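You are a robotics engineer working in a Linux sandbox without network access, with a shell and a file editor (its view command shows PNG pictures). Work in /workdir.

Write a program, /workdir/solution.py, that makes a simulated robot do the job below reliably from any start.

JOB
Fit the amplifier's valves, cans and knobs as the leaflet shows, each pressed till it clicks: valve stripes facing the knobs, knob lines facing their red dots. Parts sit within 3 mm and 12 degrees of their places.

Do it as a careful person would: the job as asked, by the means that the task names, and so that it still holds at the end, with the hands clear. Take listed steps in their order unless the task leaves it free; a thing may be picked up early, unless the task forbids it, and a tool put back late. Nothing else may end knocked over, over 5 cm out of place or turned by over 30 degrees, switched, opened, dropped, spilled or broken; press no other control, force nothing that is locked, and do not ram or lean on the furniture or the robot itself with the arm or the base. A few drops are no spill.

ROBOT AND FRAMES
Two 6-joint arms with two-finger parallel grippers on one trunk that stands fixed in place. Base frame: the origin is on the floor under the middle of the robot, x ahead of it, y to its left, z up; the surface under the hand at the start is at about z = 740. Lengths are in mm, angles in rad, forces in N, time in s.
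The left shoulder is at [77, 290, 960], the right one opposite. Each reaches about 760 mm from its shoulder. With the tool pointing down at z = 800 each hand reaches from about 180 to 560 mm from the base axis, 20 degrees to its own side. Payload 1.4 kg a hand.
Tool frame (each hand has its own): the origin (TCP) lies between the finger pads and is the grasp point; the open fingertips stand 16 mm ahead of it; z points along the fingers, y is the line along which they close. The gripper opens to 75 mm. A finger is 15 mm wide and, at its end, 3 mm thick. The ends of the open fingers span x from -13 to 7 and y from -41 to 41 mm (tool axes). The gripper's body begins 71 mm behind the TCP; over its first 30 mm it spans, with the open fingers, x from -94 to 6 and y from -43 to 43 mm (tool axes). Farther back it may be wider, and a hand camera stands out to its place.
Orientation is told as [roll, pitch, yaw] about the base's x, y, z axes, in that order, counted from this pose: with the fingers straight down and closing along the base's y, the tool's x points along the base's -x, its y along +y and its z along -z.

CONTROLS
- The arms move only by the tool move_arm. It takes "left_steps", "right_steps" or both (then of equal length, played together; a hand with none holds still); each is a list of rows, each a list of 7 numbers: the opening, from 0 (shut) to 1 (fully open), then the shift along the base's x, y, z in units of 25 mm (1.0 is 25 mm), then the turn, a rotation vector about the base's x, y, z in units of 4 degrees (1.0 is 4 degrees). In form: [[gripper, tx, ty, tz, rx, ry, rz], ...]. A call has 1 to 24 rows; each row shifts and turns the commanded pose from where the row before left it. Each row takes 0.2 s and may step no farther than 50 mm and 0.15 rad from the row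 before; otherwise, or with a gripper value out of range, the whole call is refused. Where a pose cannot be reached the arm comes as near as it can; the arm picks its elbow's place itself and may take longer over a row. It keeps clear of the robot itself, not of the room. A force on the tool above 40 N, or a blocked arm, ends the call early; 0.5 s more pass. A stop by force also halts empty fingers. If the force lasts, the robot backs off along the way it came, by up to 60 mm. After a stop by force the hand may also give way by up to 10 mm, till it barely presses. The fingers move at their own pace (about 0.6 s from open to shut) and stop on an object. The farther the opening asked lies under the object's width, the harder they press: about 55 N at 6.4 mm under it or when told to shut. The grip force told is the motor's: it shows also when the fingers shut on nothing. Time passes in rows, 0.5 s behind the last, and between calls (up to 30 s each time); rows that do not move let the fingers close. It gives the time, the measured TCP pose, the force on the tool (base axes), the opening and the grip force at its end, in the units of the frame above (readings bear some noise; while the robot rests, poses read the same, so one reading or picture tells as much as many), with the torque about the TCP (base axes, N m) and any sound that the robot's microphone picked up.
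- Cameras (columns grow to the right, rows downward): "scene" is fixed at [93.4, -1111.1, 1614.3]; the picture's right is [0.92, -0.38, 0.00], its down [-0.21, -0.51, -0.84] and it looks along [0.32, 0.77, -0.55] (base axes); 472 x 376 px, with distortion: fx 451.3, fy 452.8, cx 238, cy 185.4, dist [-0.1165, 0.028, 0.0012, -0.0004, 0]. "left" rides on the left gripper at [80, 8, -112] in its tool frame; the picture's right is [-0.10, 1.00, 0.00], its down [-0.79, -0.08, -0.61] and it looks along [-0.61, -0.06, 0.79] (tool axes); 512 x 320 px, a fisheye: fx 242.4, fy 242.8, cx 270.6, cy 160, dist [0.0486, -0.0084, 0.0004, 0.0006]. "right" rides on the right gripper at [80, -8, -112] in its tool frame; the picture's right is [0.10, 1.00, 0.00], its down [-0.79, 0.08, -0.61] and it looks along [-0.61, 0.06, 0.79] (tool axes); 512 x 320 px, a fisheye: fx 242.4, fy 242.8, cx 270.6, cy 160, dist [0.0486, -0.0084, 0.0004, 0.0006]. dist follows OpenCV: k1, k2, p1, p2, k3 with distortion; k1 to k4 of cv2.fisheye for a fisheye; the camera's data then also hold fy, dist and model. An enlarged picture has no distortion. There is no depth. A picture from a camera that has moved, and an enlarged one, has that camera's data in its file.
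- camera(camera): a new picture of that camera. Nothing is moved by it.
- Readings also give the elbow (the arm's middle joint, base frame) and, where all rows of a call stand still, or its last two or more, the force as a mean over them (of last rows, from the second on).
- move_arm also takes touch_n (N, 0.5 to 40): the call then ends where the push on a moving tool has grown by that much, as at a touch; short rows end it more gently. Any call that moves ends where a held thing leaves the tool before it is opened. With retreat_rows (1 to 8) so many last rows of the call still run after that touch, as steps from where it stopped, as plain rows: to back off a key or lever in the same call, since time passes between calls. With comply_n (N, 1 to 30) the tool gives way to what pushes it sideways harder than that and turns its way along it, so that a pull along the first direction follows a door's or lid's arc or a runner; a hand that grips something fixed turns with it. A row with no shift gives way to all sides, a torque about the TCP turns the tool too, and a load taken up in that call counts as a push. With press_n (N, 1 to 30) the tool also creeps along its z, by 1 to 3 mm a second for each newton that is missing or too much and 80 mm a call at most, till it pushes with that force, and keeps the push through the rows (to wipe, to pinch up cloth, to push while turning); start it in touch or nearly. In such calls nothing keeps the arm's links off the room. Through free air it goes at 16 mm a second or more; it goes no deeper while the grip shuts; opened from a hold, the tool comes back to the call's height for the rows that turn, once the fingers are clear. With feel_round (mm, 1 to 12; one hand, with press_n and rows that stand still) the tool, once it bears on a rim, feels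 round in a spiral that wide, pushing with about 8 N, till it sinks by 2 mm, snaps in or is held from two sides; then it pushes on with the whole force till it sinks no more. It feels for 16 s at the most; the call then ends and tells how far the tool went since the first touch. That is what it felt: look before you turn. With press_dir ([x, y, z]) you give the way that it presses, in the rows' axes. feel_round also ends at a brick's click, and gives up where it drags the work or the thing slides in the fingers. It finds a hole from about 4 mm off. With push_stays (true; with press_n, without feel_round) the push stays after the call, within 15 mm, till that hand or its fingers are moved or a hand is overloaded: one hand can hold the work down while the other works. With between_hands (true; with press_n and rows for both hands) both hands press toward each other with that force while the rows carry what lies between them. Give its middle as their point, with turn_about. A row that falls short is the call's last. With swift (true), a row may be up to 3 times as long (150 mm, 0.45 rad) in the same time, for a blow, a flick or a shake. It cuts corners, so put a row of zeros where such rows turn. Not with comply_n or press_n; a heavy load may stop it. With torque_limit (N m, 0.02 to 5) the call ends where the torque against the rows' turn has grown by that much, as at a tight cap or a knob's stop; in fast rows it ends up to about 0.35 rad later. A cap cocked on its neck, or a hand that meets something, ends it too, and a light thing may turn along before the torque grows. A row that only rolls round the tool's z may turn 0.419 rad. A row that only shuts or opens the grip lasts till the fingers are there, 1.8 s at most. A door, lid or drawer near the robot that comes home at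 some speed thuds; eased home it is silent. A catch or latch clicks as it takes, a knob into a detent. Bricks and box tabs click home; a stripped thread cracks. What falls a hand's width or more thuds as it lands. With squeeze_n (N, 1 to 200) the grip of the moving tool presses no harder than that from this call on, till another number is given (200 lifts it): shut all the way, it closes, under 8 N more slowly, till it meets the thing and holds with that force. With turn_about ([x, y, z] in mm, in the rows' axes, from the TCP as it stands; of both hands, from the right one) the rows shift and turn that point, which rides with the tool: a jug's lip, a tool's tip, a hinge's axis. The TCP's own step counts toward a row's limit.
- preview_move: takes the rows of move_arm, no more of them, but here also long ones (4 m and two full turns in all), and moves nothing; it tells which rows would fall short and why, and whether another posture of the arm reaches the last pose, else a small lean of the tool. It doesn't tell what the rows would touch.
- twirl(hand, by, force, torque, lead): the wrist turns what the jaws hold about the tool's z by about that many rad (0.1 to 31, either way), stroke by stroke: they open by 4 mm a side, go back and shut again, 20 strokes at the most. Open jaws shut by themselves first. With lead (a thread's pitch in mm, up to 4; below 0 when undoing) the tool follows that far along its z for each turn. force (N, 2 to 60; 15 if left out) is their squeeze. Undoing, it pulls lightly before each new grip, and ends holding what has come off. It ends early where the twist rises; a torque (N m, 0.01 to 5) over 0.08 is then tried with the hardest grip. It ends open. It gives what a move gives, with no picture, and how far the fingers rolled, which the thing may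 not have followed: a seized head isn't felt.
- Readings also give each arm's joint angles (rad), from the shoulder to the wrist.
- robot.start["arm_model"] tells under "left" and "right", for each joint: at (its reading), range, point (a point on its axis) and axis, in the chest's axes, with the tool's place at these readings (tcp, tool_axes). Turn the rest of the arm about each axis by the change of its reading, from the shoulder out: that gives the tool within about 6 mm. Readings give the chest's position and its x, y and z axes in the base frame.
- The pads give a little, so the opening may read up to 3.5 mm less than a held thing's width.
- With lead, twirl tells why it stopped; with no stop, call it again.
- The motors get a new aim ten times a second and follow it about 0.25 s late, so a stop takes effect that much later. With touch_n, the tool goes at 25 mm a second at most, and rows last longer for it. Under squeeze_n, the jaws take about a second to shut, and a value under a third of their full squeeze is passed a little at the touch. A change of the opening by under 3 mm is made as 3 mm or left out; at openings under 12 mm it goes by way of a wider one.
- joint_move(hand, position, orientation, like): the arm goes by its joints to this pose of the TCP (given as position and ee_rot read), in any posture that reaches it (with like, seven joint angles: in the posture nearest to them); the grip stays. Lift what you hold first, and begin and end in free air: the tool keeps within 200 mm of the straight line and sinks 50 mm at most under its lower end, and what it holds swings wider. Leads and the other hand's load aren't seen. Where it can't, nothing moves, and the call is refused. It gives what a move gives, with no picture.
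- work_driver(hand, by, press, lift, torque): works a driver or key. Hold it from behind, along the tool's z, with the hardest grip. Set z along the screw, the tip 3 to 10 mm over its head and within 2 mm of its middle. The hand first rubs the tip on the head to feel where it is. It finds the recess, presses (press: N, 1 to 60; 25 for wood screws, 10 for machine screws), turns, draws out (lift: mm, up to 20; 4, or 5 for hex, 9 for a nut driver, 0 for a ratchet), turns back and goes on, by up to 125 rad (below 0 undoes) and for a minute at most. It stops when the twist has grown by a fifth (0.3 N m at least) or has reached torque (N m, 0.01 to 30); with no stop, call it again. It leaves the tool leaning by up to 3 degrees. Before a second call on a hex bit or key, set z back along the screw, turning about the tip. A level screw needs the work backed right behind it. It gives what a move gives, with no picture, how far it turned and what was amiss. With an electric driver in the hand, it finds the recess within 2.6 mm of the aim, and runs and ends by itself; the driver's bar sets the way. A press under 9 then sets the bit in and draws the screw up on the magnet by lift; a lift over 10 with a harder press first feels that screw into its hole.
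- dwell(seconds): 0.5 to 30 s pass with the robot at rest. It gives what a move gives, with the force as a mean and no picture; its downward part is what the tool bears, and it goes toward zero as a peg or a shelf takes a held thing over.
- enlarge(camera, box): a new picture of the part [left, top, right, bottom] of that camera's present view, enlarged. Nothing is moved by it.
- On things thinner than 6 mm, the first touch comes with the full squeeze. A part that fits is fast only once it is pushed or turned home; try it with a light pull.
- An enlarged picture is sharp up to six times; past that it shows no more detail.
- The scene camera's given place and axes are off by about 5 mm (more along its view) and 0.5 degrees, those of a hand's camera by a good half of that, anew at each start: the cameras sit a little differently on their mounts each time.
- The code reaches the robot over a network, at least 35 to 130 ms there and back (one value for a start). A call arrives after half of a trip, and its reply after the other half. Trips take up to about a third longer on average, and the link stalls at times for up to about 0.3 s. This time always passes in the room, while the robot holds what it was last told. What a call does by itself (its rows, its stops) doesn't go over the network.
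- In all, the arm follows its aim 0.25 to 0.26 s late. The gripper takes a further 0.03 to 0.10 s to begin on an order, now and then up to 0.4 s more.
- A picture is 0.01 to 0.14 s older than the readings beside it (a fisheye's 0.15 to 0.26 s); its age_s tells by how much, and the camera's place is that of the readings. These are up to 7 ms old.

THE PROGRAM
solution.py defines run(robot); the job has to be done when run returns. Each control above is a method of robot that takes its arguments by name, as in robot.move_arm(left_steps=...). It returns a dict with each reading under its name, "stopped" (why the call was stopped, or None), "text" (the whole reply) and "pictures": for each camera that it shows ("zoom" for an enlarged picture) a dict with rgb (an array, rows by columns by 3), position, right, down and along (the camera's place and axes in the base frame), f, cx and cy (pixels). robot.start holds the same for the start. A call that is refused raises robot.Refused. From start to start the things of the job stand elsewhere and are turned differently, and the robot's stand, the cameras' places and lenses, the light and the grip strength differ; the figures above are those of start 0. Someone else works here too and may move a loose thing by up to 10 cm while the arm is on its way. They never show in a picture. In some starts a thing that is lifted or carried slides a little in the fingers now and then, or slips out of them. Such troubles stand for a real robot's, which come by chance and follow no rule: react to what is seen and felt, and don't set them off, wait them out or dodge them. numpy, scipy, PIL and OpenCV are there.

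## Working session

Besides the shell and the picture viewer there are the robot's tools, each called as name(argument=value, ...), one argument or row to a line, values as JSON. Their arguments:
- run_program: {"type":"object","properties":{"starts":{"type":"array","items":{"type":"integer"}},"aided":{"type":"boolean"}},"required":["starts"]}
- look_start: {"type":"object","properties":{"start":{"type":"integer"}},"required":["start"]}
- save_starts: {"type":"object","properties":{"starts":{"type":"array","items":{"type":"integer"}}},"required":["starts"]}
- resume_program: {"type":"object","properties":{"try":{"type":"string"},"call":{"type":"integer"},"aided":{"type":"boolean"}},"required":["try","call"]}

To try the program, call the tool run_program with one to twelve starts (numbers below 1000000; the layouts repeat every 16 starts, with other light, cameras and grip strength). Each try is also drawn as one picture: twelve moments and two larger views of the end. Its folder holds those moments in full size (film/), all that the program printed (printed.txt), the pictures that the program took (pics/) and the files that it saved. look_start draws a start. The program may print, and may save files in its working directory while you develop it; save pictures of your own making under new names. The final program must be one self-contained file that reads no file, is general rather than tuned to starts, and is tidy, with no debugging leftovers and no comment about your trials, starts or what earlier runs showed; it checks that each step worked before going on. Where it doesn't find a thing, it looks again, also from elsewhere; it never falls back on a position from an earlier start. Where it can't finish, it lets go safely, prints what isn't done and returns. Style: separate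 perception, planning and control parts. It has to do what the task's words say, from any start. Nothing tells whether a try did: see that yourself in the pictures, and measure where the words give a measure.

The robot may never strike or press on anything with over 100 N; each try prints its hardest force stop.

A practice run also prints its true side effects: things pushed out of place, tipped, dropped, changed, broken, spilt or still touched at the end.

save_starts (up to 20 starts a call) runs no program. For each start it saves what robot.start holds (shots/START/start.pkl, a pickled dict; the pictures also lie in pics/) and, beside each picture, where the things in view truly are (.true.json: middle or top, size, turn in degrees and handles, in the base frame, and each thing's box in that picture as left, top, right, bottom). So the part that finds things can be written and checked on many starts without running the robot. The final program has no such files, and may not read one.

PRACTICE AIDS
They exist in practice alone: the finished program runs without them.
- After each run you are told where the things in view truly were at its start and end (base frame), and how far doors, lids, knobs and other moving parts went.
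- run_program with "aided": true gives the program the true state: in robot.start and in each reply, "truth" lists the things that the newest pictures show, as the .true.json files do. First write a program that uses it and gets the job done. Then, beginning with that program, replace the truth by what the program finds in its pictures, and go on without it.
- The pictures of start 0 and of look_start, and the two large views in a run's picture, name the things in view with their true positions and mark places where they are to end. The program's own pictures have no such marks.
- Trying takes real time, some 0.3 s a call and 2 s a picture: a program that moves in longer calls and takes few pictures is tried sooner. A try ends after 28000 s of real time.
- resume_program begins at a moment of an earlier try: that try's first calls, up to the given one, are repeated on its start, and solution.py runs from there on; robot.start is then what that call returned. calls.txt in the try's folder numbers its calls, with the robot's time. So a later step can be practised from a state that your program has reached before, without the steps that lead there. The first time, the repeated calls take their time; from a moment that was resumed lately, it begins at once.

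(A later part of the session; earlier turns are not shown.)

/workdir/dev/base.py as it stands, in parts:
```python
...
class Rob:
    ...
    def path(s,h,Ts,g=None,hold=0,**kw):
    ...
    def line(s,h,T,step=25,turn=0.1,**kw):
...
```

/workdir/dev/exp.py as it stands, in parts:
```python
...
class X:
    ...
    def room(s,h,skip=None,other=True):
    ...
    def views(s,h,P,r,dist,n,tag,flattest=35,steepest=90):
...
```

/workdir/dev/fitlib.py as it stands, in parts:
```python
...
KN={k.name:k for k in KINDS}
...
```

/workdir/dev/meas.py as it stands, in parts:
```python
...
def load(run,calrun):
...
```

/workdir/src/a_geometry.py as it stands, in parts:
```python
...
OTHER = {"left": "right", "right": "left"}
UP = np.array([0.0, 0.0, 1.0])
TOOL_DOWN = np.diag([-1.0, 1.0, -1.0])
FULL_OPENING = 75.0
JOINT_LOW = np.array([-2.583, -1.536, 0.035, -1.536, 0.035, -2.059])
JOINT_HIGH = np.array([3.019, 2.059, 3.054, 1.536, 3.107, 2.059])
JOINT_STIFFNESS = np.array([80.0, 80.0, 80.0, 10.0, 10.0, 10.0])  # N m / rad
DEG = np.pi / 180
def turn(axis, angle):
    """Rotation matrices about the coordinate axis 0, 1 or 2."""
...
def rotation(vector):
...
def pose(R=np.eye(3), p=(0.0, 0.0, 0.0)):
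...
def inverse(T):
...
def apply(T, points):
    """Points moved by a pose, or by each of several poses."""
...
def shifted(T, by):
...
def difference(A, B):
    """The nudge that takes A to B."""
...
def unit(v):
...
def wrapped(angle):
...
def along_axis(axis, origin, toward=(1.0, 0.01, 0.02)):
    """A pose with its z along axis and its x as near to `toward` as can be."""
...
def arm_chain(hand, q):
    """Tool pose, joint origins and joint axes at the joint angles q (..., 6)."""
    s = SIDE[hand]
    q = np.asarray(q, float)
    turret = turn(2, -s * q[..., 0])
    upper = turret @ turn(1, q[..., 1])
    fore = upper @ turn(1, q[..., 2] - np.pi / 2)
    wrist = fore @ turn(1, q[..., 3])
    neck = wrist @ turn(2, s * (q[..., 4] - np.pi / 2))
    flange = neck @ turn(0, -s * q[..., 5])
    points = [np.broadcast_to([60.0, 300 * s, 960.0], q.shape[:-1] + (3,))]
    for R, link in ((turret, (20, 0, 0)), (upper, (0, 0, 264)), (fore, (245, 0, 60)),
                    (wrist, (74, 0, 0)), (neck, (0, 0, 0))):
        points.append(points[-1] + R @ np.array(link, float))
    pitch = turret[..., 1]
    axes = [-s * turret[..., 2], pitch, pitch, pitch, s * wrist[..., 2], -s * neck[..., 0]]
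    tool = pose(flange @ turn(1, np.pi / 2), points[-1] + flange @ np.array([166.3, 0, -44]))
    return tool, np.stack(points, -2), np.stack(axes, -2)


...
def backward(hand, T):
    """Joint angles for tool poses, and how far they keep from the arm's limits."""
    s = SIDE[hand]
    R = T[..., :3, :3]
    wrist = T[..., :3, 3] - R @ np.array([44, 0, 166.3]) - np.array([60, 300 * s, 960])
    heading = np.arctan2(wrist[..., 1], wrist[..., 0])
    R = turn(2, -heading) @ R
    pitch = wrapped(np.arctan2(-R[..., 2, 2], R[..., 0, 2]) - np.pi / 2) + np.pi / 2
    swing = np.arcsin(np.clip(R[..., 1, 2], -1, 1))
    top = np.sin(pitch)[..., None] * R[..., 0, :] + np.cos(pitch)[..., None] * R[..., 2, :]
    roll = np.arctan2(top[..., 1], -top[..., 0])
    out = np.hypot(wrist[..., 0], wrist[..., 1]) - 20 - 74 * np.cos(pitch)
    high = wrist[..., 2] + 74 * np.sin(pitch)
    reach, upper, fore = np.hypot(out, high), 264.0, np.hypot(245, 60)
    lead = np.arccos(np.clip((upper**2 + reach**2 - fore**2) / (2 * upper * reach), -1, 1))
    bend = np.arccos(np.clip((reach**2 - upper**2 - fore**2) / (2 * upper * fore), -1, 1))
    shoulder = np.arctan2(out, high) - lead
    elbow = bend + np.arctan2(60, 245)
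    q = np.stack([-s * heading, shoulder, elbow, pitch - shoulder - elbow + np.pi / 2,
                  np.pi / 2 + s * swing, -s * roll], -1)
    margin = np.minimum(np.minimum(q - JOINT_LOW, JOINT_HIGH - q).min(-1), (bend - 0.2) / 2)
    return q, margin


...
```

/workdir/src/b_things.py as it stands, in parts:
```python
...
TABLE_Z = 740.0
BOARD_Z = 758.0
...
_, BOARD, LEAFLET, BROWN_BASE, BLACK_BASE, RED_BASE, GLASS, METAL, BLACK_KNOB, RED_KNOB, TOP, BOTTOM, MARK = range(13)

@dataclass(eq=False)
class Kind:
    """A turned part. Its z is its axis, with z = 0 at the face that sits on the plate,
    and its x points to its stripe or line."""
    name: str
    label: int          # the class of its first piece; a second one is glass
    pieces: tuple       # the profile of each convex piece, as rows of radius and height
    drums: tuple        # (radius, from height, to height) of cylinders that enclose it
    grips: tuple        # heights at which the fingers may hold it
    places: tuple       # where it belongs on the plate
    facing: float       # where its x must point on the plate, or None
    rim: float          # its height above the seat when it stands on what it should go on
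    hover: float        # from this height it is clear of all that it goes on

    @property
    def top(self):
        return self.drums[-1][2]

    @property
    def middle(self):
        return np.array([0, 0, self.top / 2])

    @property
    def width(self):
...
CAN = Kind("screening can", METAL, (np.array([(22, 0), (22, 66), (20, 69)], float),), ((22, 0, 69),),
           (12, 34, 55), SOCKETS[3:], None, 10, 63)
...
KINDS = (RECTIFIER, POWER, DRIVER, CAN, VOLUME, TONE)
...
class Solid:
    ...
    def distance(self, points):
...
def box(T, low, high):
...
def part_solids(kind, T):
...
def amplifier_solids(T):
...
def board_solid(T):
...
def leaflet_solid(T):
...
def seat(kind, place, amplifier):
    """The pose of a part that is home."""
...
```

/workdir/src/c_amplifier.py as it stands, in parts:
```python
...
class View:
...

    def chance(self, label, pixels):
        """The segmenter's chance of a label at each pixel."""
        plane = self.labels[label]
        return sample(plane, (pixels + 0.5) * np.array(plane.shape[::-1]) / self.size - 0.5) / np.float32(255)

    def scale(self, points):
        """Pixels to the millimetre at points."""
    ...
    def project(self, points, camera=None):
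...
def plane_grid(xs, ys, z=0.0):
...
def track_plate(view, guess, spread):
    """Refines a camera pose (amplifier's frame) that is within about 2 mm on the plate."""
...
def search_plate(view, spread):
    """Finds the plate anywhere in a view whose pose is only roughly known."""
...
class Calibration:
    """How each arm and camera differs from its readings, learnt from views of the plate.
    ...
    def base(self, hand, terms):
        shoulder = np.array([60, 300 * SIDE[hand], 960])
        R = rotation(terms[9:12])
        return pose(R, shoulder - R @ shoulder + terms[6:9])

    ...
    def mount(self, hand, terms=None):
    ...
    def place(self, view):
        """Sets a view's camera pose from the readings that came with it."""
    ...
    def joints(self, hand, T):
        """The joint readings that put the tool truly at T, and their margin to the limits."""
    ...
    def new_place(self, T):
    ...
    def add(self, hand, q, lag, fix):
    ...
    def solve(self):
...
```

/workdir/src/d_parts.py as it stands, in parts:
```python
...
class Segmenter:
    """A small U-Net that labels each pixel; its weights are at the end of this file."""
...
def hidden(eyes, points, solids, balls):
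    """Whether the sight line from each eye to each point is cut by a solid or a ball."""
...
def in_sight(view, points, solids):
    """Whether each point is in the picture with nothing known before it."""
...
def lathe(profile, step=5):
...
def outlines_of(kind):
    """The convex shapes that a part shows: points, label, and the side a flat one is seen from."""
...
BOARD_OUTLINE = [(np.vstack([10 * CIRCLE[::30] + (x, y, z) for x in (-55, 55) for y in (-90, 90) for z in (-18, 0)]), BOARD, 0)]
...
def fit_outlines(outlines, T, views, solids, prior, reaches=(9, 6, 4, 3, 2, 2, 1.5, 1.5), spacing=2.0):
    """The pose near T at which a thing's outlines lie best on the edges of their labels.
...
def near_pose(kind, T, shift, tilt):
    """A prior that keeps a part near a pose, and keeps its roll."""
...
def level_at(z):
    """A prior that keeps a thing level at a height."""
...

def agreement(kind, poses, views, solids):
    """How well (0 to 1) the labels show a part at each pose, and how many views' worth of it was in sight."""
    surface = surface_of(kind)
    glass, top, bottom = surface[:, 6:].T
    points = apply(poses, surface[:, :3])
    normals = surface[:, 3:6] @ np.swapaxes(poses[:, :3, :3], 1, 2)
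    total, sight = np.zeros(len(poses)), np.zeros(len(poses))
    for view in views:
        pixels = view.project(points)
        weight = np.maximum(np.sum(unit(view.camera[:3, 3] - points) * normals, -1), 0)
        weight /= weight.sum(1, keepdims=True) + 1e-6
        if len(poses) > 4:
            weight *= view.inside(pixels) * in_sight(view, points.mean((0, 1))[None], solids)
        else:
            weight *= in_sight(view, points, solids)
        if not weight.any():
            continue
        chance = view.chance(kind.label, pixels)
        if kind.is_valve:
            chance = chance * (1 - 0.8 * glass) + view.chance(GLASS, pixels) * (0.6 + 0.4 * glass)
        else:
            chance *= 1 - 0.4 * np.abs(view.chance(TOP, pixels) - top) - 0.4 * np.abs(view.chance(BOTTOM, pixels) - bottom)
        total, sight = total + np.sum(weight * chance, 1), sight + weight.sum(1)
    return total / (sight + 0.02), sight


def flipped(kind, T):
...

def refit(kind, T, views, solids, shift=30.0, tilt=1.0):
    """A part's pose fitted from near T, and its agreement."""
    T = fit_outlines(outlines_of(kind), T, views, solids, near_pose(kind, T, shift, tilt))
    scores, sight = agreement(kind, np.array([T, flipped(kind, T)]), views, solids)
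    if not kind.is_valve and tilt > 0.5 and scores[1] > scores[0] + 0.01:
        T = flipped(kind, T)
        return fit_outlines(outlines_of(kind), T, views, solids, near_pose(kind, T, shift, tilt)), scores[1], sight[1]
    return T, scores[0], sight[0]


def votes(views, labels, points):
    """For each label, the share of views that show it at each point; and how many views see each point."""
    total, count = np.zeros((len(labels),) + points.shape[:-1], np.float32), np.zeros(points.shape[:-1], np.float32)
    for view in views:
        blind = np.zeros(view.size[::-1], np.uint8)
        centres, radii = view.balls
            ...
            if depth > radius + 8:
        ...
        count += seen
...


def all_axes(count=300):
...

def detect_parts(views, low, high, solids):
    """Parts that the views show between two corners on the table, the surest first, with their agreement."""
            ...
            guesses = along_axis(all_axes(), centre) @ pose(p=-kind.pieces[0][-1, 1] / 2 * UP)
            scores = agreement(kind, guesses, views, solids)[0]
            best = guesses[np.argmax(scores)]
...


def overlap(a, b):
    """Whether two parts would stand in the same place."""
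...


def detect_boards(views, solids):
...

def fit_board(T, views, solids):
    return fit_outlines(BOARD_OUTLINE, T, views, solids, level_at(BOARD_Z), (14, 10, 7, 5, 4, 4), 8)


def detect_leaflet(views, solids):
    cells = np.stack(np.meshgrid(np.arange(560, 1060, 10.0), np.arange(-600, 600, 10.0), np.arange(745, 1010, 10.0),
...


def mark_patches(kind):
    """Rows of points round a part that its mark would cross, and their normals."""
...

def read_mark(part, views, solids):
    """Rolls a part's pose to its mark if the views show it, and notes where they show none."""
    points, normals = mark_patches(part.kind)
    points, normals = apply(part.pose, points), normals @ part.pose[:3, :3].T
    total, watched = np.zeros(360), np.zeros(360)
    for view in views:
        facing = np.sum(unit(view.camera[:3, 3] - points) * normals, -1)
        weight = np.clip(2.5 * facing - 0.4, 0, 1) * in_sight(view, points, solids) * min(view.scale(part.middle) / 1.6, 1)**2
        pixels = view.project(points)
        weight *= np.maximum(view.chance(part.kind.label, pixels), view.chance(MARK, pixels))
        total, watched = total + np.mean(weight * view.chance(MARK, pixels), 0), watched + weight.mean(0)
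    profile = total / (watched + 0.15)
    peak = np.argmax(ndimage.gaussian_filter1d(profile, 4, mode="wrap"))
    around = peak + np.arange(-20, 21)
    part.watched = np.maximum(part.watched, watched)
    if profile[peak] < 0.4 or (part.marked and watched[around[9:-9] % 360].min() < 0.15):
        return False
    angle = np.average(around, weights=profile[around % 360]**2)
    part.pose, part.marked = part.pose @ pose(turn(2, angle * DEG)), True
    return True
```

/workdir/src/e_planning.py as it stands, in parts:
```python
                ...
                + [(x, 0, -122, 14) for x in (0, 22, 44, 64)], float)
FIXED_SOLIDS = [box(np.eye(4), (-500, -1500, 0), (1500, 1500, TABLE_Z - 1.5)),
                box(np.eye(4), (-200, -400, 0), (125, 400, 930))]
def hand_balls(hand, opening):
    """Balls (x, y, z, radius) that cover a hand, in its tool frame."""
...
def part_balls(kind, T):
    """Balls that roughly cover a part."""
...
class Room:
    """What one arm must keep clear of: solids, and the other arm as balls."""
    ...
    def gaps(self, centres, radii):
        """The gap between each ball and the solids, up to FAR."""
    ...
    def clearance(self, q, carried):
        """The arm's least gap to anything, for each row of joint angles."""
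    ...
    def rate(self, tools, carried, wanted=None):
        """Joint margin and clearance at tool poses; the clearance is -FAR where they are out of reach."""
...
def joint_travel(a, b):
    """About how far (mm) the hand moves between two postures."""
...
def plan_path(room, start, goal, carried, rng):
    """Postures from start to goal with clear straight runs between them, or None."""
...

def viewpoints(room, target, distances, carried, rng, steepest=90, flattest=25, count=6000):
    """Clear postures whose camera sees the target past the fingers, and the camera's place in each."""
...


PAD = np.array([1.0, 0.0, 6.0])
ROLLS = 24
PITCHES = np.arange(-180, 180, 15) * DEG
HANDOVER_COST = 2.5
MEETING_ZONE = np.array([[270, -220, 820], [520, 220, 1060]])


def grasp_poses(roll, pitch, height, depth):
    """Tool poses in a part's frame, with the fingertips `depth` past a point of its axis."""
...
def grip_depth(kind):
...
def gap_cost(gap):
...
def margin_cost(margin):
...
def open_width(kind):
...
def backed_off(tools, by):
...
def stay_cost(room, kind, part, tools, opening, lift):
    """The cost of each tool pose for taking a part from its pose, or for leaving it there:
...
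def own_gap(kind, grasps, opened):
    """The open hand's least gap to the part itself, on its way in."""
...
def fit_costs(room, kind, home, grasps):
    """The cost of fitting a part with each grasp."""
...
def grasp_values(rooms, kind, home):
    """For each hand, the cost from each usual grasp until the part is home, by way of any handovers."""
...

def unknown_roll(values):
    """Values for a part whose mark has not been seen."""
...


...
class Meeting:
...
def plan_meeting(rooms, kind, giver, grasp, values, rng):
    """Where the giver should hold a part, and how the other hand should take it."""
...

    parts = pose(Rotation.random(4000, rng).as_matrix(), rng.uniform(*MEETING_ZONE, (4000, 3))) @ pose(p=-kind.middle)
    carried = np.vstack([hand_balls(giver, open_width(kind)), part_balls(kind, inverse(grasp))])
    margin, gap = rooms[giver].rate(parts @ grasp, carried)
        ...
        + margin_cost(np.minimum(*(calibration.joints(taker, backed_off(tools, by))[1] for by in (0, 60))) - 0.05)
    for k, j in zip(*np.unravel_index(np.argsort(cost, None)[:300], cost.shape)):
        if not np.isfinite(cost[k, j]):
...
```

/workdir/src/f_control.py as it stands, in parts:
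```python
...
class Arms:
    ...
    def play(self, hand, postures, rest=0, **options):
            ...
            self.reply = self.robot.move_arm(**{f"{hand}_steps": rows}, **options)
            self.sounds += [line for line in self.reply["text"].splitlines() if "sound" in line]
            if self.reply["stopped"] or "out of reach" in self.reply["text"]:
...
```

View /workdir/view/a.png

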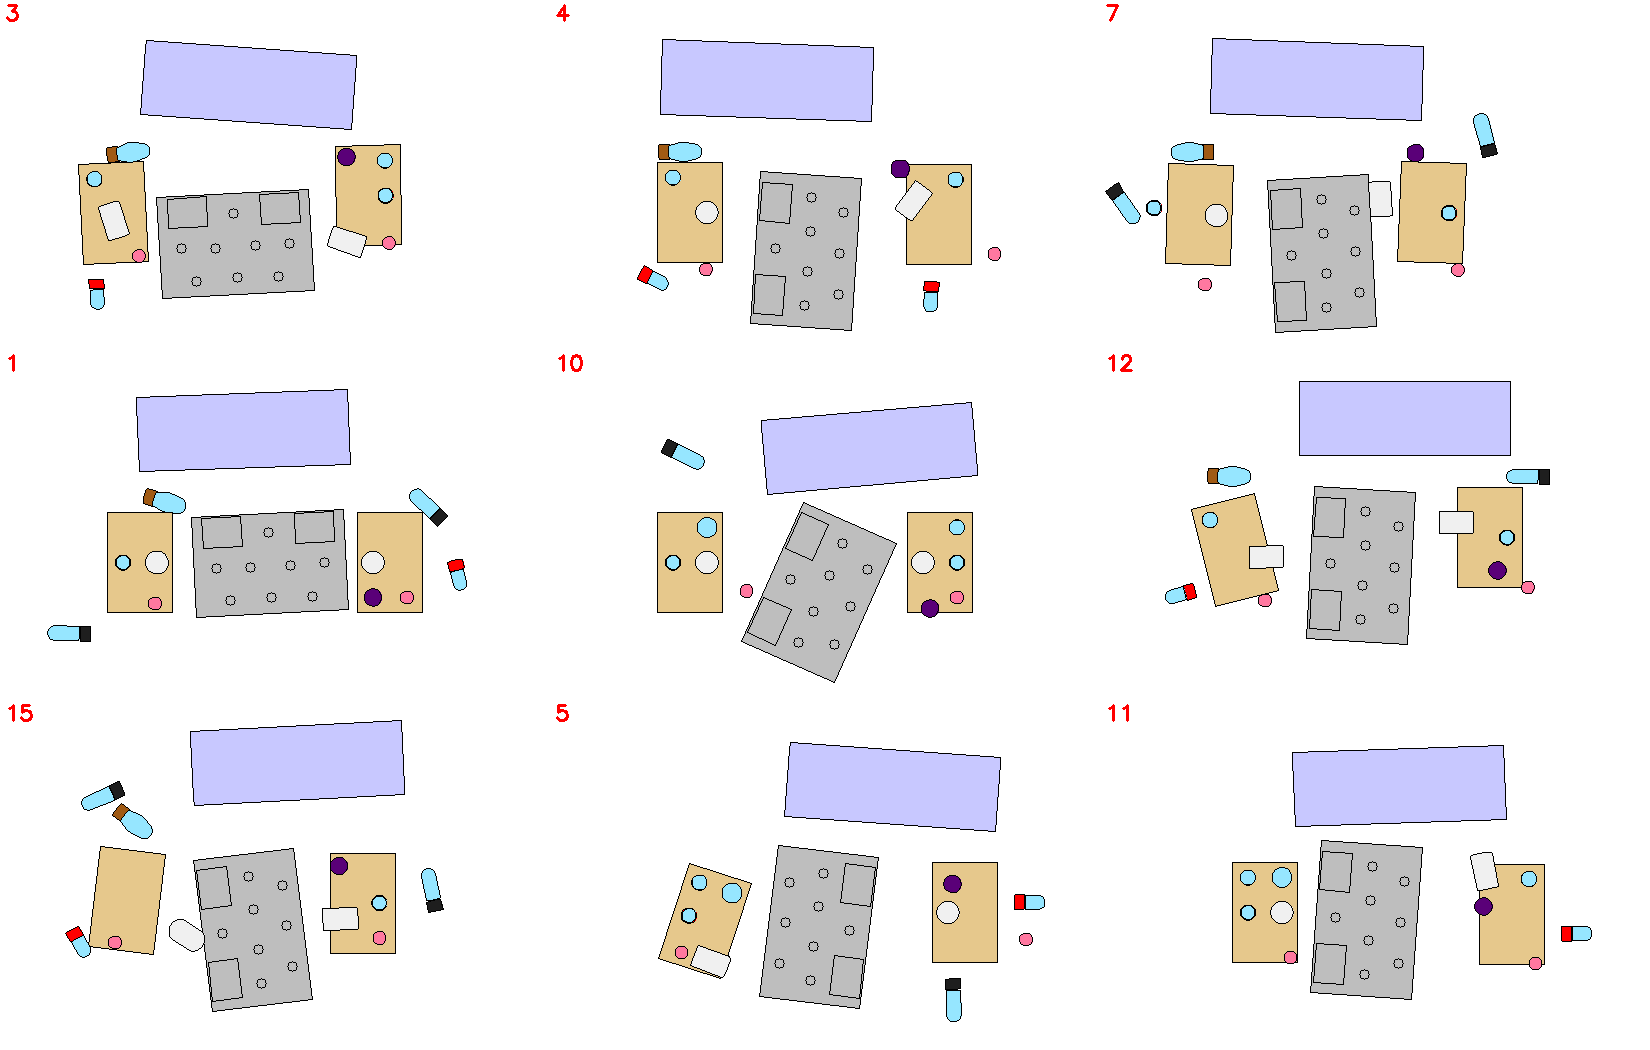

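```bash
cd /workdir; python - <<'EOF'
import re
def sub(f,a,b,n=1):
    s=open(f).read(); assert s.count(a)>=1,(f,a); open(f,'w').write(s.replace(a,b) if n==0 else s.replace(a,b,n))
def between(f,a,b,new):
    s=open(f).read(); i=s.index(a); j=s.index(b,i) if b else len(s); open(f,'w').write(s[:i]+new+s[j:])
f='src/b_things.py'
between(f,'@dataclass(eq=False)\nclass Part','@dataclass(eq=False)\nclass Solid','''@dataclass(eq=False)
class Part:
    kind: Kind
    pose: np.ndarray
    odds: np.ndarray = field(default_factory=lambda: np.full(360, 1 / 360))  # of its mark, by degree from its x

    @property
    def middle(self):
        return apply(self.pose, self.kind.middle)

    @property
    def lying(self):
        return abs(self.pose[2, 2]) < 0.9

    def oriented(self, within=10):
        """Whether its mark, if it has one, is known to be within so many degrees of its x."""
        return self.kind.facing is None or self.odds[np.arange(-within, within + 1)].sum() > 0.9

    def may_have_rolled(self, degrees):
        self.odds = ndimage.gaussian_filter1d(self.odds, degrees, mode="wrap")


''')
f='src/d_parts.py'
sub(f,'def agreement(kind, poses, views, solids):','def agreement(kind, poses, views, solids, roughly=False):')
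sub(f,'if len(poses) > 4:','if roughly:')
sub(f,'scores = agreement(kind, guesses, views, solids)[0]','scores = agreement(kind, guesses, views, solids, roughly=True)[0]')
between(f,'def refit(','def votes(','''def levelled(kind, T):
    """T made exactly upright or upside down if it is so within what a fit can tell."""
    axis = T[:3, 2]
    if abs(axis[2]) < np.cos((15 if kind.top < 20 else 5) * DEG):
        return T
    middle = apply(T, kind.middle)
    return along_axis(np.sign(axis[2]) * UP, middle, T[:3, 0]) @ pose(p=-kind.middle)


def refit(kind, T, views, solids):
    """A loose part's pose fitted from near T, its agreement, and how much of it was in sight."""
    T = fit_outlines(outlines_of(kind), T, views, solids, near_pose(kind, T, 30, 1))
    scores, sight = agreement(kind, np.array([T, flipped(kind, T)]), views, solids)
    if not kind.is_valve and scores[1] > scores[0] + 0.01:
        T = fit_outlines(outlines_of(kind), flipped(kind, T), views, solids, near_pose(kind, flipped(kind, T), 30, 1))
        scores = scores[1:]
    return levelled(kind, T), scores[0], sight[0]


def fit_held(kind, T, tool, views, solids, play):
    """The pose of a part between the pads of a tool, where it may have slid by `play` mm from T,
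    its agreement, and how much of it was in sight."""
    if play > 3:
        grip = tool @ pose(p=PAD)
        pitch, x, z = (a.ravel() for a in np.meshgrid(*[np.arange(-2, 3)] * 3))
        slides = pose(turn(1, pitch * 1.5 * play * DEG), np.stack([x, 0 * x, z], 1) * 0.7 * play)
        guesses = grip @ slides @ inverse(grip) @ T
        T = guesses[np.argmax(agreement(kind, guesses, views, solids)[0] - 0.006 * (pitch**2 + x**2 + z**2))]
    near = near_pose(kind, T, play, 0.025 * play)

    def prior(moved):
        part = inverse(tool) @ moved
        return np.concatenate([near(moved), [apply(part, kind.middle)[1] / 1.5, part[1, 2] / 0.04]])

    T = fit_outlines(outlines_of(kind), T, views, solids, prior, (6, 4, 3, 2, 1.5, 1.5, 1.5, 1.5))
    score, sight = agreement(kind, T[None], views, solids)
    return T, score[0], sight[0]


''')
between(f,'def fit_board(','def detect_leaflet','''def fit_board(T, views, solids, doubt=30.0):
    def prior(moved):
        return np.concatenate([level_at(BOARD_Z)(moved), difference(T, moved)[[0, 1, 5]] * [1, 1, 100] / doubt])

    return fit_outlines(BOARD_OUTLINE, T, views, solids, prior, (12, 8, 6, 4, 3, 3), 8)


''')
between(f,'def read_mark(',None,'''def read_mark(part, views, solids):
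    """Updates the odds of where a part's mark is, and rolls its pose to the likeliest place."""
    if part.kind.facing is None:
        return
    points, normals = mark_patches(part.kind)
    points, normals = apply(part.pose, points), normals @ part.pose[:3, :3].T
    total, watched = np.zeros(360), np.zeros(360)
    for view in views:
        pixels = view.project(points)
        weight = face_on(view.camera[:3, 3], points, normals) * in_sight(view, points, solids)
        weight *= np.maximum(view.chance(part.kind.label, pixels), view.chance(MARK, pixels))
        weight *= min(view.scale(part.middle) / 1.6, 1)**2
        total, watched = total + np.mean(weight * view.chance(MARK, pixels), 0), watched + weight.mean(0)
    profile = total / (watched + 0.15)
    peak = np.argmax(ndimage.gaussian_filter1d(profile, 4, mode="wrap"))
    if profile[peak] > 0.4:
        around = peak + np.arange(-20, 21)
        angle = np.average(around, weights=profile[around % 360]**2)
        whole = watched[around[8:-8] % 360].min() > 0.12
        odds = np.exp(-0.5 * (wrapped((np.arange(360) - angle) * DEG) / DEG / (2 if whole else 5.5))**2)
        odds *= 1 if whole else part.odds + 1e-4
    else:
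        odds = (part.odds + 1e-5) * np.exp(-4 * ndimage.uniform_filter1d(np.minimum(watched - 4 * total, 1.5), 12, mode="wrap"))
    peak = np.argmax(ndimage.gaussian_filter1d(odds, 3, mode="wrap"))
    part.pose, part.odds = part.pose @ pose(turn(2, peak * DEG)), np.roll(odds / odds.sum(), -peak)


def face_on(eyes, points, normals):
    """How squarely (0 to 1) each eye sees each patch of a surface."""
    return np.clip(2.5 * np.sum(unit(eyes - points) * normals, -1) - 0.4, 0, 1)
''')
# PAD moves to geometry
sub('src/e_planning.py','PAD = np.array([1.0, 0.0, 6.0])\n','')
sub('src/a_geometry.py','FULL_OPENING = 75.0\n','FULL_OPENING = 75.0\nPAD = np.array([1.0, 0.0, 6.0])  # the point of the tool frame midway between the pads\' middles\n')
sub('src/f_control.py','if "sound" in line]','if line.startswith("heard")]')
EOF
cat > src/d_scene.py <<'EOF'
class Scene:
    """What is known of the things on the table, kept up to date from views."""
    TABLE = ((250, -620), (860, 620))
    ANY_PARTS = box(np.eye(4), (250, -700, 700), (900, 700, 865))
    ANY_LEAFLET = box(np.eye(4), (650, -450, 700), (950, 450, 1010))

    def __init__(self):
        self.calibration, self.segmenter = Calibration(), Segmenter()
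        self.boards, self.leaflet = [], None
        self.loose = []
        self.fitted = []    # kind and place of each part that is home
        self.explored = False

    def home(self, kind, place):
        return seat(kind, place, self.calibration.amplifier)

    def open_places(self, kind):
        return [place for place in kind.places if (kind, place) not in self.fitted]

    def loose_parts(self, kind):
        return [part for part in self.loose if part.kind is kind]

    def fixtures(self):
        """The solids of all that is known and is no loose part."""
        solids = [board_solid(T) for T in self.boards]
        solids += [leaflet_solid(self.leaflet)] if self.leaflet is not None else []
        solids += amplifier_solids(self.calibration.amplifier) if self.calibration.places else []
        return solids + [solid for kind, place in self.fitted for solid in part_solids(kind, self.home(kind, place))]

    def solids(self, without=None):
        return self.fixtures() + [solid for part in self.loose if part is not without
                                  for solid in part_solids(part.kind, part.pose)]

    def obstacles(self, without=None):
        """The known solids, and wherever else something may stand."""
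        return self.solids(without) + [self.ANY_PARTS] * (not self.explored) + [self.ANY_LEAFLET] * (self.leaflet is None)

    def fix_on_plate(self, view, search=False):
        """Places a view by the plate's dots and learns from it; tells whether it shows them."""
        calibration, fix = self.calibration, None
        spread, trusted = calibration.spread(view.hand), len(calibration.sightings[view.hand]) >= 3
        if trusted:
            fix = track_plate(view, inverse(calibration.amplifier) @ view.camera, spread)
        if fix is None and search:
            fix = search_plate(view, spread)
            found = None if fix is None else view.camera @ inverse(fix.camera)
            if fix and (not calibration.places or trusted and np.any(distance(found, calibration.amplifier) > np.array([8, 0.04]))):
                calibration.new_place(found)
        if fix is None:
            return False
        if len(fix.dots) >= 12:
            calibration.add(view.hand, view.q, view.lag, fix)
            calibration.solve()
        view.move_to(calibration.amplifier @ fix.camera)
        view.slack = 0.2 if len(fix.dots) >= 12 else 0.4
        return True

    def map(self, views):
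        """Finds the boards, the leaflet and the loose parts in views of the whole table."""
        amplifier = amplifier_solids(self.calibration.amplifier)
        if not self.explored:
            self.boards = detect_boards(views, amplifier)
        if self.leaflet is None:
            self.leaflet = detect_leaflet(views, amplifier)
        self.revise(views, *self.TABLE)
        self.explored = True

    def revise(self, views, low, high):
        """Brings the loose parts between two corners of the table up to date."""
        confirmed, unseen = [], []
        for part in self.loose:
            solids = self.solids(part)
            if np.any(part.middle[:2] < low) or np.any(part.middle[:2] > high) \
                    or agreement(part.kind, part.pose[None], views, solids)[1] < 1.2:
                unseen.append(part)
                continue
            T, score, _ = refit(part.kind, part.pose, views, solids)
            if score > 0.55 and not any(overlap(Part(part.kind, T), other) for other in confirmed):
                if T[:3, 2] @ part.pose[:3, 2] < 0.9 or np.linalg.norm(apply(T, part.kind.middle) - part.middle) > 6:
                    part.may_have_rolled(180)
                part.pose = T
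                confirmed.append(part)
        taken = confirmed + [Part(kind, self.home(kind, place)) for kind, place in self.fitted]
        wanted = [kind for kind in KINDS if sum(part.kind is kind for part in taken) < len(kind.places)]
        found = detect_parts(wanted, views, low, high, self.fixtures(), taken)
        unseen = [part for part in unseen if not any(overlap(part, other) for other in confirmed + found)]
        self.loose = []
        for part in confirmed + found + unseen:
            spare = len(self.open_places(part.kind)) - len(self.loose_parts(part.kind))
            if spare > 0 or part in found:
                self.loose.append(part)
        for part in self.loose:
            if part not in unseen:
                read_mark(part, views, self.solids(part))

    def revise_near(self, views, point, reach=110):
        for k, T in enumerate(self.boards):
            if board_solid(T).distance(point) < reach:
                others = [solid for solid in self.solids() if solid.round or solid.half[2] > 10]
                self.boards[k] = fit_board(T, views, others, 1.5)
        self.revise(views, point[:2] - reach, point[:2] + reach)

    def least_seen(self, views, side):
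        """The place on one side of the table that most needs another view, and how well it is seen."""
        cells = plane_grid(np.arange(330, 790, 30.0), side * np.arange(0, 540, 30.0), 765)
        solids = self.fixtures()
        seen = sum((in_sight(view, cells, solids) * np.minimum(view.scale(cells), 1)**2 for view in views), 0 * cells[..., 0])
        covered = np.min([solid.distance(cells) for solid in solids if solid.half[2] > 20], 0) < 25
        need = ndimage.gaussian_filter(np.exp(-seen) * ~covered, 2)
        k = np.unravel_index(np.argmax(need), need.shape)
        return cells[k], -np.log(need[k] + 1e-9)
EOF
python - <<'EOF'
exec(open('/dev/stdin').read()) if False else None
def sub(f,a,b,n=1):
    s=open(f).read(); assert s.count(a)>=1,(f,a); open(f,'w').write(s.replace(a,b,n))
def between(f,a,b,new):
    s=open(f).read(); i=s.index(a); j=s.index(b,i) if b else len(s); open(f,'w').write(s[:i]+new+s[j:])
open('/workdir/dev/ed.py','w').write('''def sub(f,a,b,n=1):
    f='/workdir/src/'+f+'.py'; s=open(f).read(); assert s.count(a)>=1,(f,a); assert n!=1 or s.count(a)==1,('many',f,a); open(f,'w').write(s.replace(a,b))
def between(f,a,b,new):
    f='/workdir/src/'+f+'.py'; s=open(f).read(); i=s.index(a); j=s.index(b,i+1) if b else len(s); open(f,'w').write(s[:i]+new+s[j:])
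''')
f='/workdir/src/d_parts.py'
between(f,'def detect_parts(','def overlap(','''def detect_parts(kinds, views, low, high, solids, taken):
    """Parts that the views show between two corners of the table besides those taken, the surest first."""
    cells = np.stack(np.meshgrid(*map(np.arange, (*low, 744), (*high, 870), (6.0,) * 3), indexing="ij"), -1)
    found = []
    for kind, share in zip(kinds, votes(views, [kind.label for kind in kinds], cells)[0]):
        share = ndimage.gaussian_filter(share**2, 2.0 if kind is CAN else 1.0)
        peaks = (share > 0.04) & (share == ndimage.maximum_filter(share, 5))
        centres = cells[peaks][np.argsort(-share[peaks])]
        for solid in (solid for part in taken for solid in part_solids(part.kind, part.pose)):
            centres = centres[solid.distance(centres) > 3]
        for centre in centres[:len(kind.places) + 2]:
            guesses = along_axis(all_axes(), centre) @ pose(p=-kind.pieces[0][-1, 1] / 2 * UP)
            scores = agreement(kind, guesses, views, solids, roughly=True)[0]
            best = guesses[np.argmax(scores)]
            second = guesses[np.argmax(scores * (np.abs(guesses[:, :3, 2] @ best[:3, 2]) < 0.7))]
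            T, score, sight = max((refit(kind, T, views, solids) for T in (best, second)), key=lambda fit: fit[1])
            if score > 0.55 and sight > 1.3 and TABLE_Z + 3 < apply(T, kind.middle)[2] < 880:
                found.append((Part(kind, T), score * sight / (sight + 0.3)))
    parts = []
    for part, _ in sorted(found, key=lambda pair: -pair[1]):
        if not any(overlap(part, other) for other in taken + parts):
            parts.append(part)
    return parts


''')
sub('/workdir/src/c_amplifier.py','''    def chance(self, label''','''    def move_to(self, camera):
        """Takes a better pose for the camera; the robot stays where it shows."""
        self.balls = apply(camera @ inverse(self.camera), self.balls[0]), self.balls[1]
        self.camera = camera

    def chance(self, label''')
EOF
grep -rn "heard" runs/*/out.txt | head -3; tail -1 dev/net3.log
```

```text
runs/015_start11/out.txt:148:F27 [ 0.   0.3 -1.5 -0.3 -0.4 -0.3] F [-3.  4.  2.] 23.5 ['heard: snap']
1000 179 [0.4297 0.0196 0.0106 0.004 ]
```

```bash
cd /workdir; cat > /tmp/e.py <<'EOF'
import sys; sys.path.insert(0,'/workdir/dev'); from ed import *
between('d_scene','        self.loose = []\n        for part in confirmed + found + unseen','    def revise_near','''        self.loose = confirmed + found + unseen
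        for part in confirmed + found:
            read_mark(part, views, self.solids(part))

''')
between('e_planning','def viewpoints(','ROLLS = 24','''def lifted(room, q, carried):
    """A posture above q in which the hand would pass over loose parts; q itself if there is none."""
    tool = room.calibration.tool(room.hand, q)
    rise = TRAVEL_Z - np.min(apply(tool, carried[:, :3])[:, 2] - carried[:, 3])
    inward = unit((SHOULDERS[room.hand] - tool[:3, 3]) * [1, 1, 0])
    shifts = np.array([rise * (share * UP + back * inward) for share in (1, 0.6) for back in (0, 0.5, 1)])
    tools = pose(tool[:3, :3], tool[:3, 3] + shifts)
    margin, gap = room.rate(tools, carried)
    good = np.flatnonzero((margin > 0.05) & (gap > 16))
    return room.calibration.joints(room.hand, tools[good[0]])[0] if rise > 15 and len(good) else q


def plan_trip(room, start, goal, carried, rng):
    """Postures that lead to the goal, well above the table unless the way is short; or None."""
    stops = [start, goal]
    if joint_travel(start, goal) > 170:
        stops[1:1] = [lifted(room, q, carried) for q in stops]
    legs = [plan_path(room, a, b, carried, rng) for a, b in zip(stops, stops[1:]) if a is not b]
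    if any(leg is None for leg in legs):
        legs = [plan_path(room, start, goal, carried, rng)]
    return legs[0] and [q for leg in legs for q in leg[1:]]


def plan_escape(room, tool, carried):
    """The best short straight way out of a tight place, as a tool pose; or None."""
    back = -tool[:3, 2]
    ways = np.vstack([unit(np.array([back, UP, back + UP])), all_axes(40)])
    tools = pose(tool[:3, :3], tool[:3, 3] + ways[:, None] * np.array([5, 10, 20, 30, 45])[:, None])
    margin, gap = (values.reshape(len(ways), -1) for values in room.rate(tools.reshape(-1, 4, 4), carried))
    worth = 2 * np.minimum(gap, 6).min(1) + np.minimum(gap, 12).mean(1) + 2 * ways @ (back + UP)
    worth[margin.min(1) <= 0.03] = -np.inf
    return tools[np.argmax(worth), -1] if np.isfinite(worth.max()) else None


def viewpoints(room, target, distances, carried, rng, flattest, count=8000):
    """Clear postures whose camera sees the target past the fingers, and the tool's pose in each."""
    azimuth = rng.uniform(-np.pi, np.pi, count)
    height = rng.uniform(np.sin(flattest * DEG), 1, count)
    outward = np.stack([np.cos(azimuth) * np.sqrt(1 - height**2), np.sin(azimuth) * np.sqrt(1 - height**2), height], 1)
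    sight = along_axis(-outward, target + outward * rng.uniform(*distances, (count, 1)))
    aside = turn(2, rng.uniform(-np.pi, np.pi, count)) @ turn(1, rng.uniform(-0.3, 0.3, count)) \\
        @ turn(0, rng.uniform(-0.4, -0.2, count))
    tools = sight @ pose(aside) @ inverse(room.calibration.mount(room.hand))
    q, margin = room.calibration.joints(room.hand, tools)
    good = np.flatnonzero((margin > 0.08) & (np.abs(q[:, 4] - np.pi / 2) < 1.1))[:700]
    good = good[room.clearance(q[good], carried) > 16][:250]
    return q[good], tools[good]


def plan_view(room, now, carried, target, distances, earlier, worth, rng, flattest=25):
    """The best posture for another view of a target, or None. worth(eyes) rates places for the camera."""
    q, tools = viewpoints(room, target, distances, carried, rng, flattest)
    if len(q) == 0:
        return None
    eyes = apply(tools, room.calibration.mount(room.hand)[:3, 3])
    cost = joint_travel(now, q) / 1500 + np.linalg.norm(eyes - target, axis=1) / 250 - worth(eyes)
    cost += np.maximum(TRAVEL_Z - tools[:, 2, 3], 0) / 100
    for view in earlier:
        alike = (unit(eyes - target) @ unit(view.camera[:3, 3] - target))
        cost += 2 * np.exp((np.abs(alike) - 1) / 0.18)
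        cost += 0.5 * np.exp(-np.sum((q - view.q)[:, 3:]**2, 1) / 0.8) * (view.hand == room.hand)
    return q[np.argmin(cost)]


def clear_share(eyes, points, solids, balls):
    """The share of the points that each eye sees."""
    return 1 - hidden(eyes[:, None], points, solids, balls).mean(1)


def sight_worth(part, eyes, solids, balls, mark=2.0):
    """How much each eye would show of a part's outline and of where its mark may be."""
    kind = part.kind
    outline = lathe([(kind.pieces[0][0, 0], z) for z in (2, min(kind.top - 1, 18), kind.top * 0.8)], 60)
    worth = 4 * clear_share(eyes, apply(part.pose, outline), solids, balls)
    if kind.facing is not None:
        odds = np.roll(part.odds, 7).reshape(24, 15).sum(1)
        angles = 15 * np.flatnonzero(odds > 0.01)
        points, normals = mark_patches(kind)
        points, normals = apply(part.pose, points[3, angles]), normals[angles] @ part.pose[:3, :3].T
        seen = face_on(eyes[:, None], points, normals) * ~hidden(eyes[:, None], points, solids, balls)
        worth += mark * seen @ odds[odds > 0.01]
    return worth


''')
sub('e_planning','FIXED_SOLIDS = [','TRAVEL_Z = 860.0\nFIXED_SOLIDS = [')
sub('a_geometry','UP = np.array','SHOULDERS = {hand: np.array([60, 300 * side, 960]) for hand, side in SIDE.items()}\nUP = np.array')
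sub('a_geometry','np.broadcast_to([60.0, 300 * s, 960.0], ','np.broadcast_to(SHOULDERS[hand], ')
sub('a_geometry','- np.array([60, 300 * s, 960])','- SHOULDERS[hand]')
sub('c_amplifier','''        shoulder = np.array([60, 300 * SIDE[hand], 960])
        R = rotation(terms[9:12])
        return pose(R, shoulder - R @ shoulder + terms[6:9])''','''        R = rotation(terms[9:12])
        return pose(R, SHOULDERS[hand] - R @ SHOULDERS[hand] + terms[6:9])''')
between('e_planning','def unknown_roll(','@dataclass\nclass Meeting','''def expected_values(part, values):
    """The values of grasps by their roll from a part's x, given the odds of where its mark is."""
    odds = np.roll(part.odds, 180 // ROLLS).reshape(ROLLS, -1).sum(1)
    expected = sum(chance * np.roll(np.minimum(values, 20), roll, 0) for roll, chance in enumerate(odds))
    on_base = np.repeat(np.array(part.kind.grips) < 20, len(PITCHES))
    return expected + 1.0 * on_base * (part.kind.is_valve and not part.oriented(20))


@dataclass
class Pick:
    cost: float
    hand: str = None
    way: np.ndarray = None      # tool poses from the approach to the grasp
    opening: float = 0.0
    grasp: np.ndarray = None    # the grasp once the fingers have lined the part up


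def pick_options(room, part, values, shunned):
    """Tool poses that would grip a part, the grasps that they give and their costs, the cheapest first.
    A lying part may be met askew, as it swivels between the closing fingers."""
    kind, lying = part.kind, part.lying
    up = np.arctan2(part.pose[2, 1], part.pose[2, 0]) if lying else 0.0
    options = np.meshgrid(up + np.arange(0, 360, 7.5) * DEG, np.arange(len(PITCHES)), np.arange(len(kind.grips)),
                          (0, 3, 6) if lying else (0,), np.array((0, -15, 15, -30, 30) if lying else (0,)) * DEG)
    roll, pitch, grip, shallow, askew = (option.ravel() for option in options)
    height = np.array(kind.grips)[grip]
    grasps = grasp_poses(roll, PITCHES[pitch], height, np.maximum(grip_depth(kind) - shallow, 3))
    pivot = apply(part.pose, height[:, None] * UP)
    tools = pose(turn(2, askew), pivot) @ shifted(part.pose @ grasps, -pivot)
    cost = expected_values(part, values)[np.rint(roll * ROLLS / (2 * np.pi)).astype(int) % ROLLS, grip * len(PITCHES) + pitch]
    cost += 0.02 * shallow**2 + 9 * askew**2 + 1.5 * np.abs(tools[:, 2, 1])
    for tool in shunned:
        cost += 3 * np.exp(-np.sum((tools - tool)[:, :3, :3]**2, (1, 2)))
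    order = np.flatnonzero((tools[:, 2, 2] < -0.15) & (room.calibration.joints(room.hand, tools)[1] > 0.03))
    order = order[np.argsort(cost[order])]
    return tools[order], grasps[order], cost[order]


def sweep_ways(room, part, tools, opening, side):
    """Ways for the open hand to come down round a lying part and to draw it aside with one finger,
    away from what it lies against; and their costs."""
    kind, opened = part.kind, hand_balls(room.hand, opening)
    aside = side * unit(tools[:, :3, 1] * [1, 1, 0])
    slack = (opening - kind.width) / 2
    entry = shifted(tools, (slack - 5) * aside + 0.55 * kind.width / 2 * UP + 5 * UP)
    ends = shifted(tools, (slack + 11) * aside)
    ways = np.stack([backed_off(entry, 45), entry, shifted(entry, 16 * aside), ends], 1)
    core = apply(part.pose, np.linspace(0.1, 0.9, 5)[:, None] * kind.top * UP) + (slack + 11) * aside[:, None]
    free = room.gaps(core + 8 * UP, kind.width / 2).min(1) > 2
    cost = np.where(free, SWEEP_COST, np.inf)
    for poses in (ways[:, 1], ways[:, 3], ways[:, 2], ways[:, 0], shifted(ends, 30 * UP)):
        margin, gap = room.rate(poses, opened, np.isfinite(cost))
        cost += 0.4 * (gap_cost(gap) + margin_cost(margin))
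    some = np.isfinite(cost)
    cost[some] += 0.5 * gap_cost(own_gap(kind, inverse(part.pose) @ entry[some], opened))
    return ways, cost


def plan_pick(room, part, values, shunned):
    """The best way for a hand to pick a part up, unlike the `shunned` tool poses."""
    kind, best = part.kind, Pick(np.inf)
    tools, grasps, costs = pick_options(room, part, values, shunned)
    for some in np.array_split(np.arange(len(costs)), len(costs) // 300 + 1):
        if len(some) == 0 or costs[some[0]] + 0.4 > best.cost:
            break
        ways = np.stack([backed_off(tools[some], 45), tools[some]], 1)
        choices = [(opening, ways, stay_cost(room, kind, part.pose, tools[some], opening, 30))
                   for opening in kind.width + np.array((8, 14, 24) if part.lying else (8, 14))]
        if part.lying and costs[some[0]] + SWEEP_COST < min(best.cost, *((costs[some] + cost).min() for _, _, cost in choices)):
            choices += [(kind.width + 16, *sweep_ways(room, part, tools[some], kind.width + 16, side)) for side in (-1, 1)]
        for opening, ways, cost in choices:
            k = np.argmin(costs[some] + cost)
            if costs[some[k]] + cost[k] < best.cost:
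                best = Pick(costs[some[k]] + cost[k], room.hand, ways[k], opening, grasps[some[k]])
    return best


def plan_rest(room, kind, grasp, rng, count=3000):
    """The tool pose that sets a held part down on a free piece of the table, or None."""
    tilts = {True: (90,), False: (0, 90, 180)}[kind.is_valve]
    R = turn(2, rng.uniform(0, 7, count)) @ turn(1, rng.choice(tilts, count) * DEG) @ turn(2, rng.uniform(0, 7, count))
    height = np.where(np.abs(R[:, 2, 2]) > 0.5, kind.top, kind.width) / 2 + TABLE_Z + 1
    middles = np.stack([rng.uniform(340, 600, count), SIDE[room.hand] * rng.uniform(100, 500, count), height], 1)
    parts = pose(R, middles) @ pose(p=-kind.middle)
    space = np.min([solid.distance(middles) for solid in room.solids[1:]], 0) - kind.top / 2
    cost = np.where(space > 30, 30 / np.maximum(space, 1) + 1 - R[:, 2, 2], np.inf)
    some = np.isfinite(cost)
    cost[some] += stay_cost(room, kind, parts[some], parts[some] @ grasp, open_width(kind), 30)
    return parts[np.argmin(cost)] @ grasp if np.isfinite(cost.min()) else None


def meeting_poses(room, kind, grasp, rng):
    """Poses between the arms at which a hand can hold a part and let go of it, and what counts against each."""
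    parts = pose(Rotation.random(4000, rng).as_matrix(), rng.uniform(*MEETING_ZONE, (4000, 3))) @ pose(p=-kind.middle)
    carried = np.vstack([hand_balls(room.hand, open_width(kind)), part_balls(kind, inverse(grasp))])
    margin, gap = room.rate(parts @ grasp, carried)
    margin = np.minimum(margin, room.calibration.joints(room.hand, backed_off(parts @ grasp, 60))[1])
    keep = np.flatnonzero((margin > 0.1) & (gap > 15))[:400]
    return parts[keep], margin_cost(margin[keep]) + (apply(parts[keep], kind.middle)[:, 2] - TABLE_Z) / 300


def plan_showing(room, now, part, grasp, rng):
    """A posture that turns a held part's unseen sides toward the other arm's camera, or None."""
    kind, directions = part.kind, all_axes(120)
    hand = hand_balls(room.hand, kind.width)
    worth = sight_worth(Part(kind, np.eye(4), part.odds), kind.middle + 220 * directions, [],
                        (apply(grasp, hand[:, :3]), hand[:, 3]), 8)
    parts, cost = meeting_poses(room, kind, grasp, rng)
    if len(parts) == 0:
        return None
    middles = apply(parts, kind.middle)
    toward = unit(unit(SHOULDERS[OTHER[room.hand]] + (80, 0, 0) - middles) + 0.8 * UP)
    near = np.exp((np.einsum("pi,pij,dj->pd", toward, parts[:, :3, :3], directions) - 1) / 0.08)
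    q = room.calibration.joints(room.hand, parts @ grasp)[0]
    cost += joint_travel(now, q) / 800 - near @ worth / near.sum(1) + np.abs(middles[:, 1] - 60 * SIDE[room.hand]) / 200
    return q[np.argmin(cost)]


''')
sub('e_planning','HANDOVER_COST = 2.5\n','HANDOVER_COST = 2.5\nSWEEP_COST = 3.0\n')
between('e_planning','    parts = pose(Rotation.random(4000, rng).as_matrix(), rng.uniform(*MEETING_ZONE, (4000, 3))) @ pose(p=-kind.middle)\n    carried = np.vstack([hand_balls(giver','    for k, j in zip(*np.unravel','''    parts, holding = meeting_poses(rooms[giver], kind, grasp, rng)
    tools = parts[:, None] @ grasps
    cost = cost + holding[:, None] \\
        + margin_cost(np.minimum(*(calibration.joints(taker, backed_off(tools, by))[1] for by in (0, 60))) - 0.05)
''')
EOF
python /tmp/e.py
cat > dev/t24.py <<'EOF'
import os; os.environ['OMP_NUM_THREADS']=os.environ['OPENBLAS_NUM_THREADS']='1'
from fitlib import *
L=pickle.load(open('dev/layouts.pkl','rb')); cal=Calibration(); cal.terms={h:cal.EXPECTED*0 for h in HANDS}; rng=np.random.default_rng(0)
for S in eval(sys.argv[1]):
    l=L[S]; parts=[(KN[n],T) for n,T in l['parts']]; base=amplifier_solids(l['amp'])+[board_solid(b) for b in l['boards']]+[leaflet_solid(l['leaf'])]; done=[]; out=[]; t=time.time()
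    for kind in KINDS:
        mine=[p for p in parts if p[0] is kind]; places=list(kind.places)
        mine.sort(key=lambda p:-p[1][1,3]); places.sort(key=lambda p:-seat(kind,p,l['amp'])[1,3])
        for p,pl in zip(mine,places):
            parts=[x for x in parts if x is not p]; st=seat(kind,pl,l['amp']); sol=base+[s for k,T in parts+done for s in part_solids(k,T)]; rooms={h:Room(cal,h,sol) for h in HANDS}; done.append((kind,st))
            if len(sys.argv)>2 and kind.name[:2] not in sys.argv[2]: continue
            val=grasp_values(rooms,kind,st); part=Part(kind,p[1])
            if p[1][2,2]>.9: part.odds=np.eye(360)[0]; part.may_have_rolled(2)
            pk=min((plan_pick(rooms[h],part,val[h],[]) for h in HANDS),key=lambda x:x.cost)
            s=f"{kind.name[:2]}{np.degrees(np.arccos(np.clip(p[1][2,2],-1,1))):.0f}:"
            if pk.hand is None: out.append(s+'NOPICK'); continue
            tool=pk.way[-1]; c=stay_cost(rooms[pk.hand],kind,p[1],tool[None],pk.opening,30)[0]; sw=distance(p[1]@pk.grasp,tool)[1]/DEG; s+=f"{pk.hand[0]}{c:.1f}"+(f"W{pk.cost:.1f}" if len(pk.way)>2 else '')+(f"s{sw:.0f}" if sw>1 else '')+(f"e{np.degrees(np.arcsin(abs(tool[2,1]))):.0f}" if abs(tool[2,1])>.2 else ''); h,G=pk.hand,pk.grasp
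            for n in range(4):
                f=fit_costs(rooms[h],kind,st,(pose(turn(2,np.arange(24)*15*DEG)) if kind is CAN else np.eye(4)[None])@G).min()
                m=plan_meeting(rooms,kind,h,G,val[OTHER[h]],rng) if f>3.5 else Meeting(np.inf)
                if f<=m.cost: s+=f">F{f:.1f}"; break
                s+=f">H{m.cost:.1f}"; h,G=OTHER[h],m.grasp
            if s.count('>H')>(p[1][2,2]<.9) or f>3 or c>2: out.append(s)
    print(S,f'{time.time()-t:.0f}s',*out,flush=True)
EOF
timeout 570 python dev/t24.py "range(16)"
```

```text
0 31s
1 8s re84:linfW13.8e22>H5.4>F1.6 po89:l0.5>H7.0>H4.1>F0.8
2 10s po91:r0.6>H7.4>H4.5>F1.2
3 11s re83:linfW14.5e22>H7.3>H4.3>F1.0 vo0:r1.3>H8.0>H4.9>F1.3
4 12s re84:linfW15.6e22>H7.2>H4.4>F0.9 sc90:r0.5>F3.4 to0:l0.9>H8.7>H5.0>F1.3
5 7s vo0:r1.1>F7.5
6 6s
7 11s re85:linfW13.9s15e15>H5.9>F1.7 sc89:NOPICK vo0:r6.5>F2.5
8 12s re84:l1.4s15e15>H7.2>H4.2>F0.8
9 7s dr91:l2.8e22>H4.7>F0.9 sc89:r2.3s15e22>F2.6
10 5s po90:l4.8e30>F3.4
11 7s to0:l1.2>H8.9>H5.6>F1.8 to0:r1.0>H8.9>H5.9>F2.0
12 10s re85:l1.8e30>H7.3>H4.6>F0.9 po90:r3.3e30>H5.5>F2.0
13 13s re87:l0.8>H7.1>H4.2>F0.8 po90:r1.5>H7.4>H4.6>F1.0 dr92:l2.1e22>H4.3>F0.7 to89:r0.8>H8.6>H5.2>F1.5
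14 9s dr91:l0.8>H7.3>H4.1>F0.8
15 16s re85:l1.2s15>H7.1>H4.2>F0.8 po90:l7.6s15e30>H7.7>H4.7>F1.4 to0:l1.0>H14.2>H10.1>H6.1>F2.6
```

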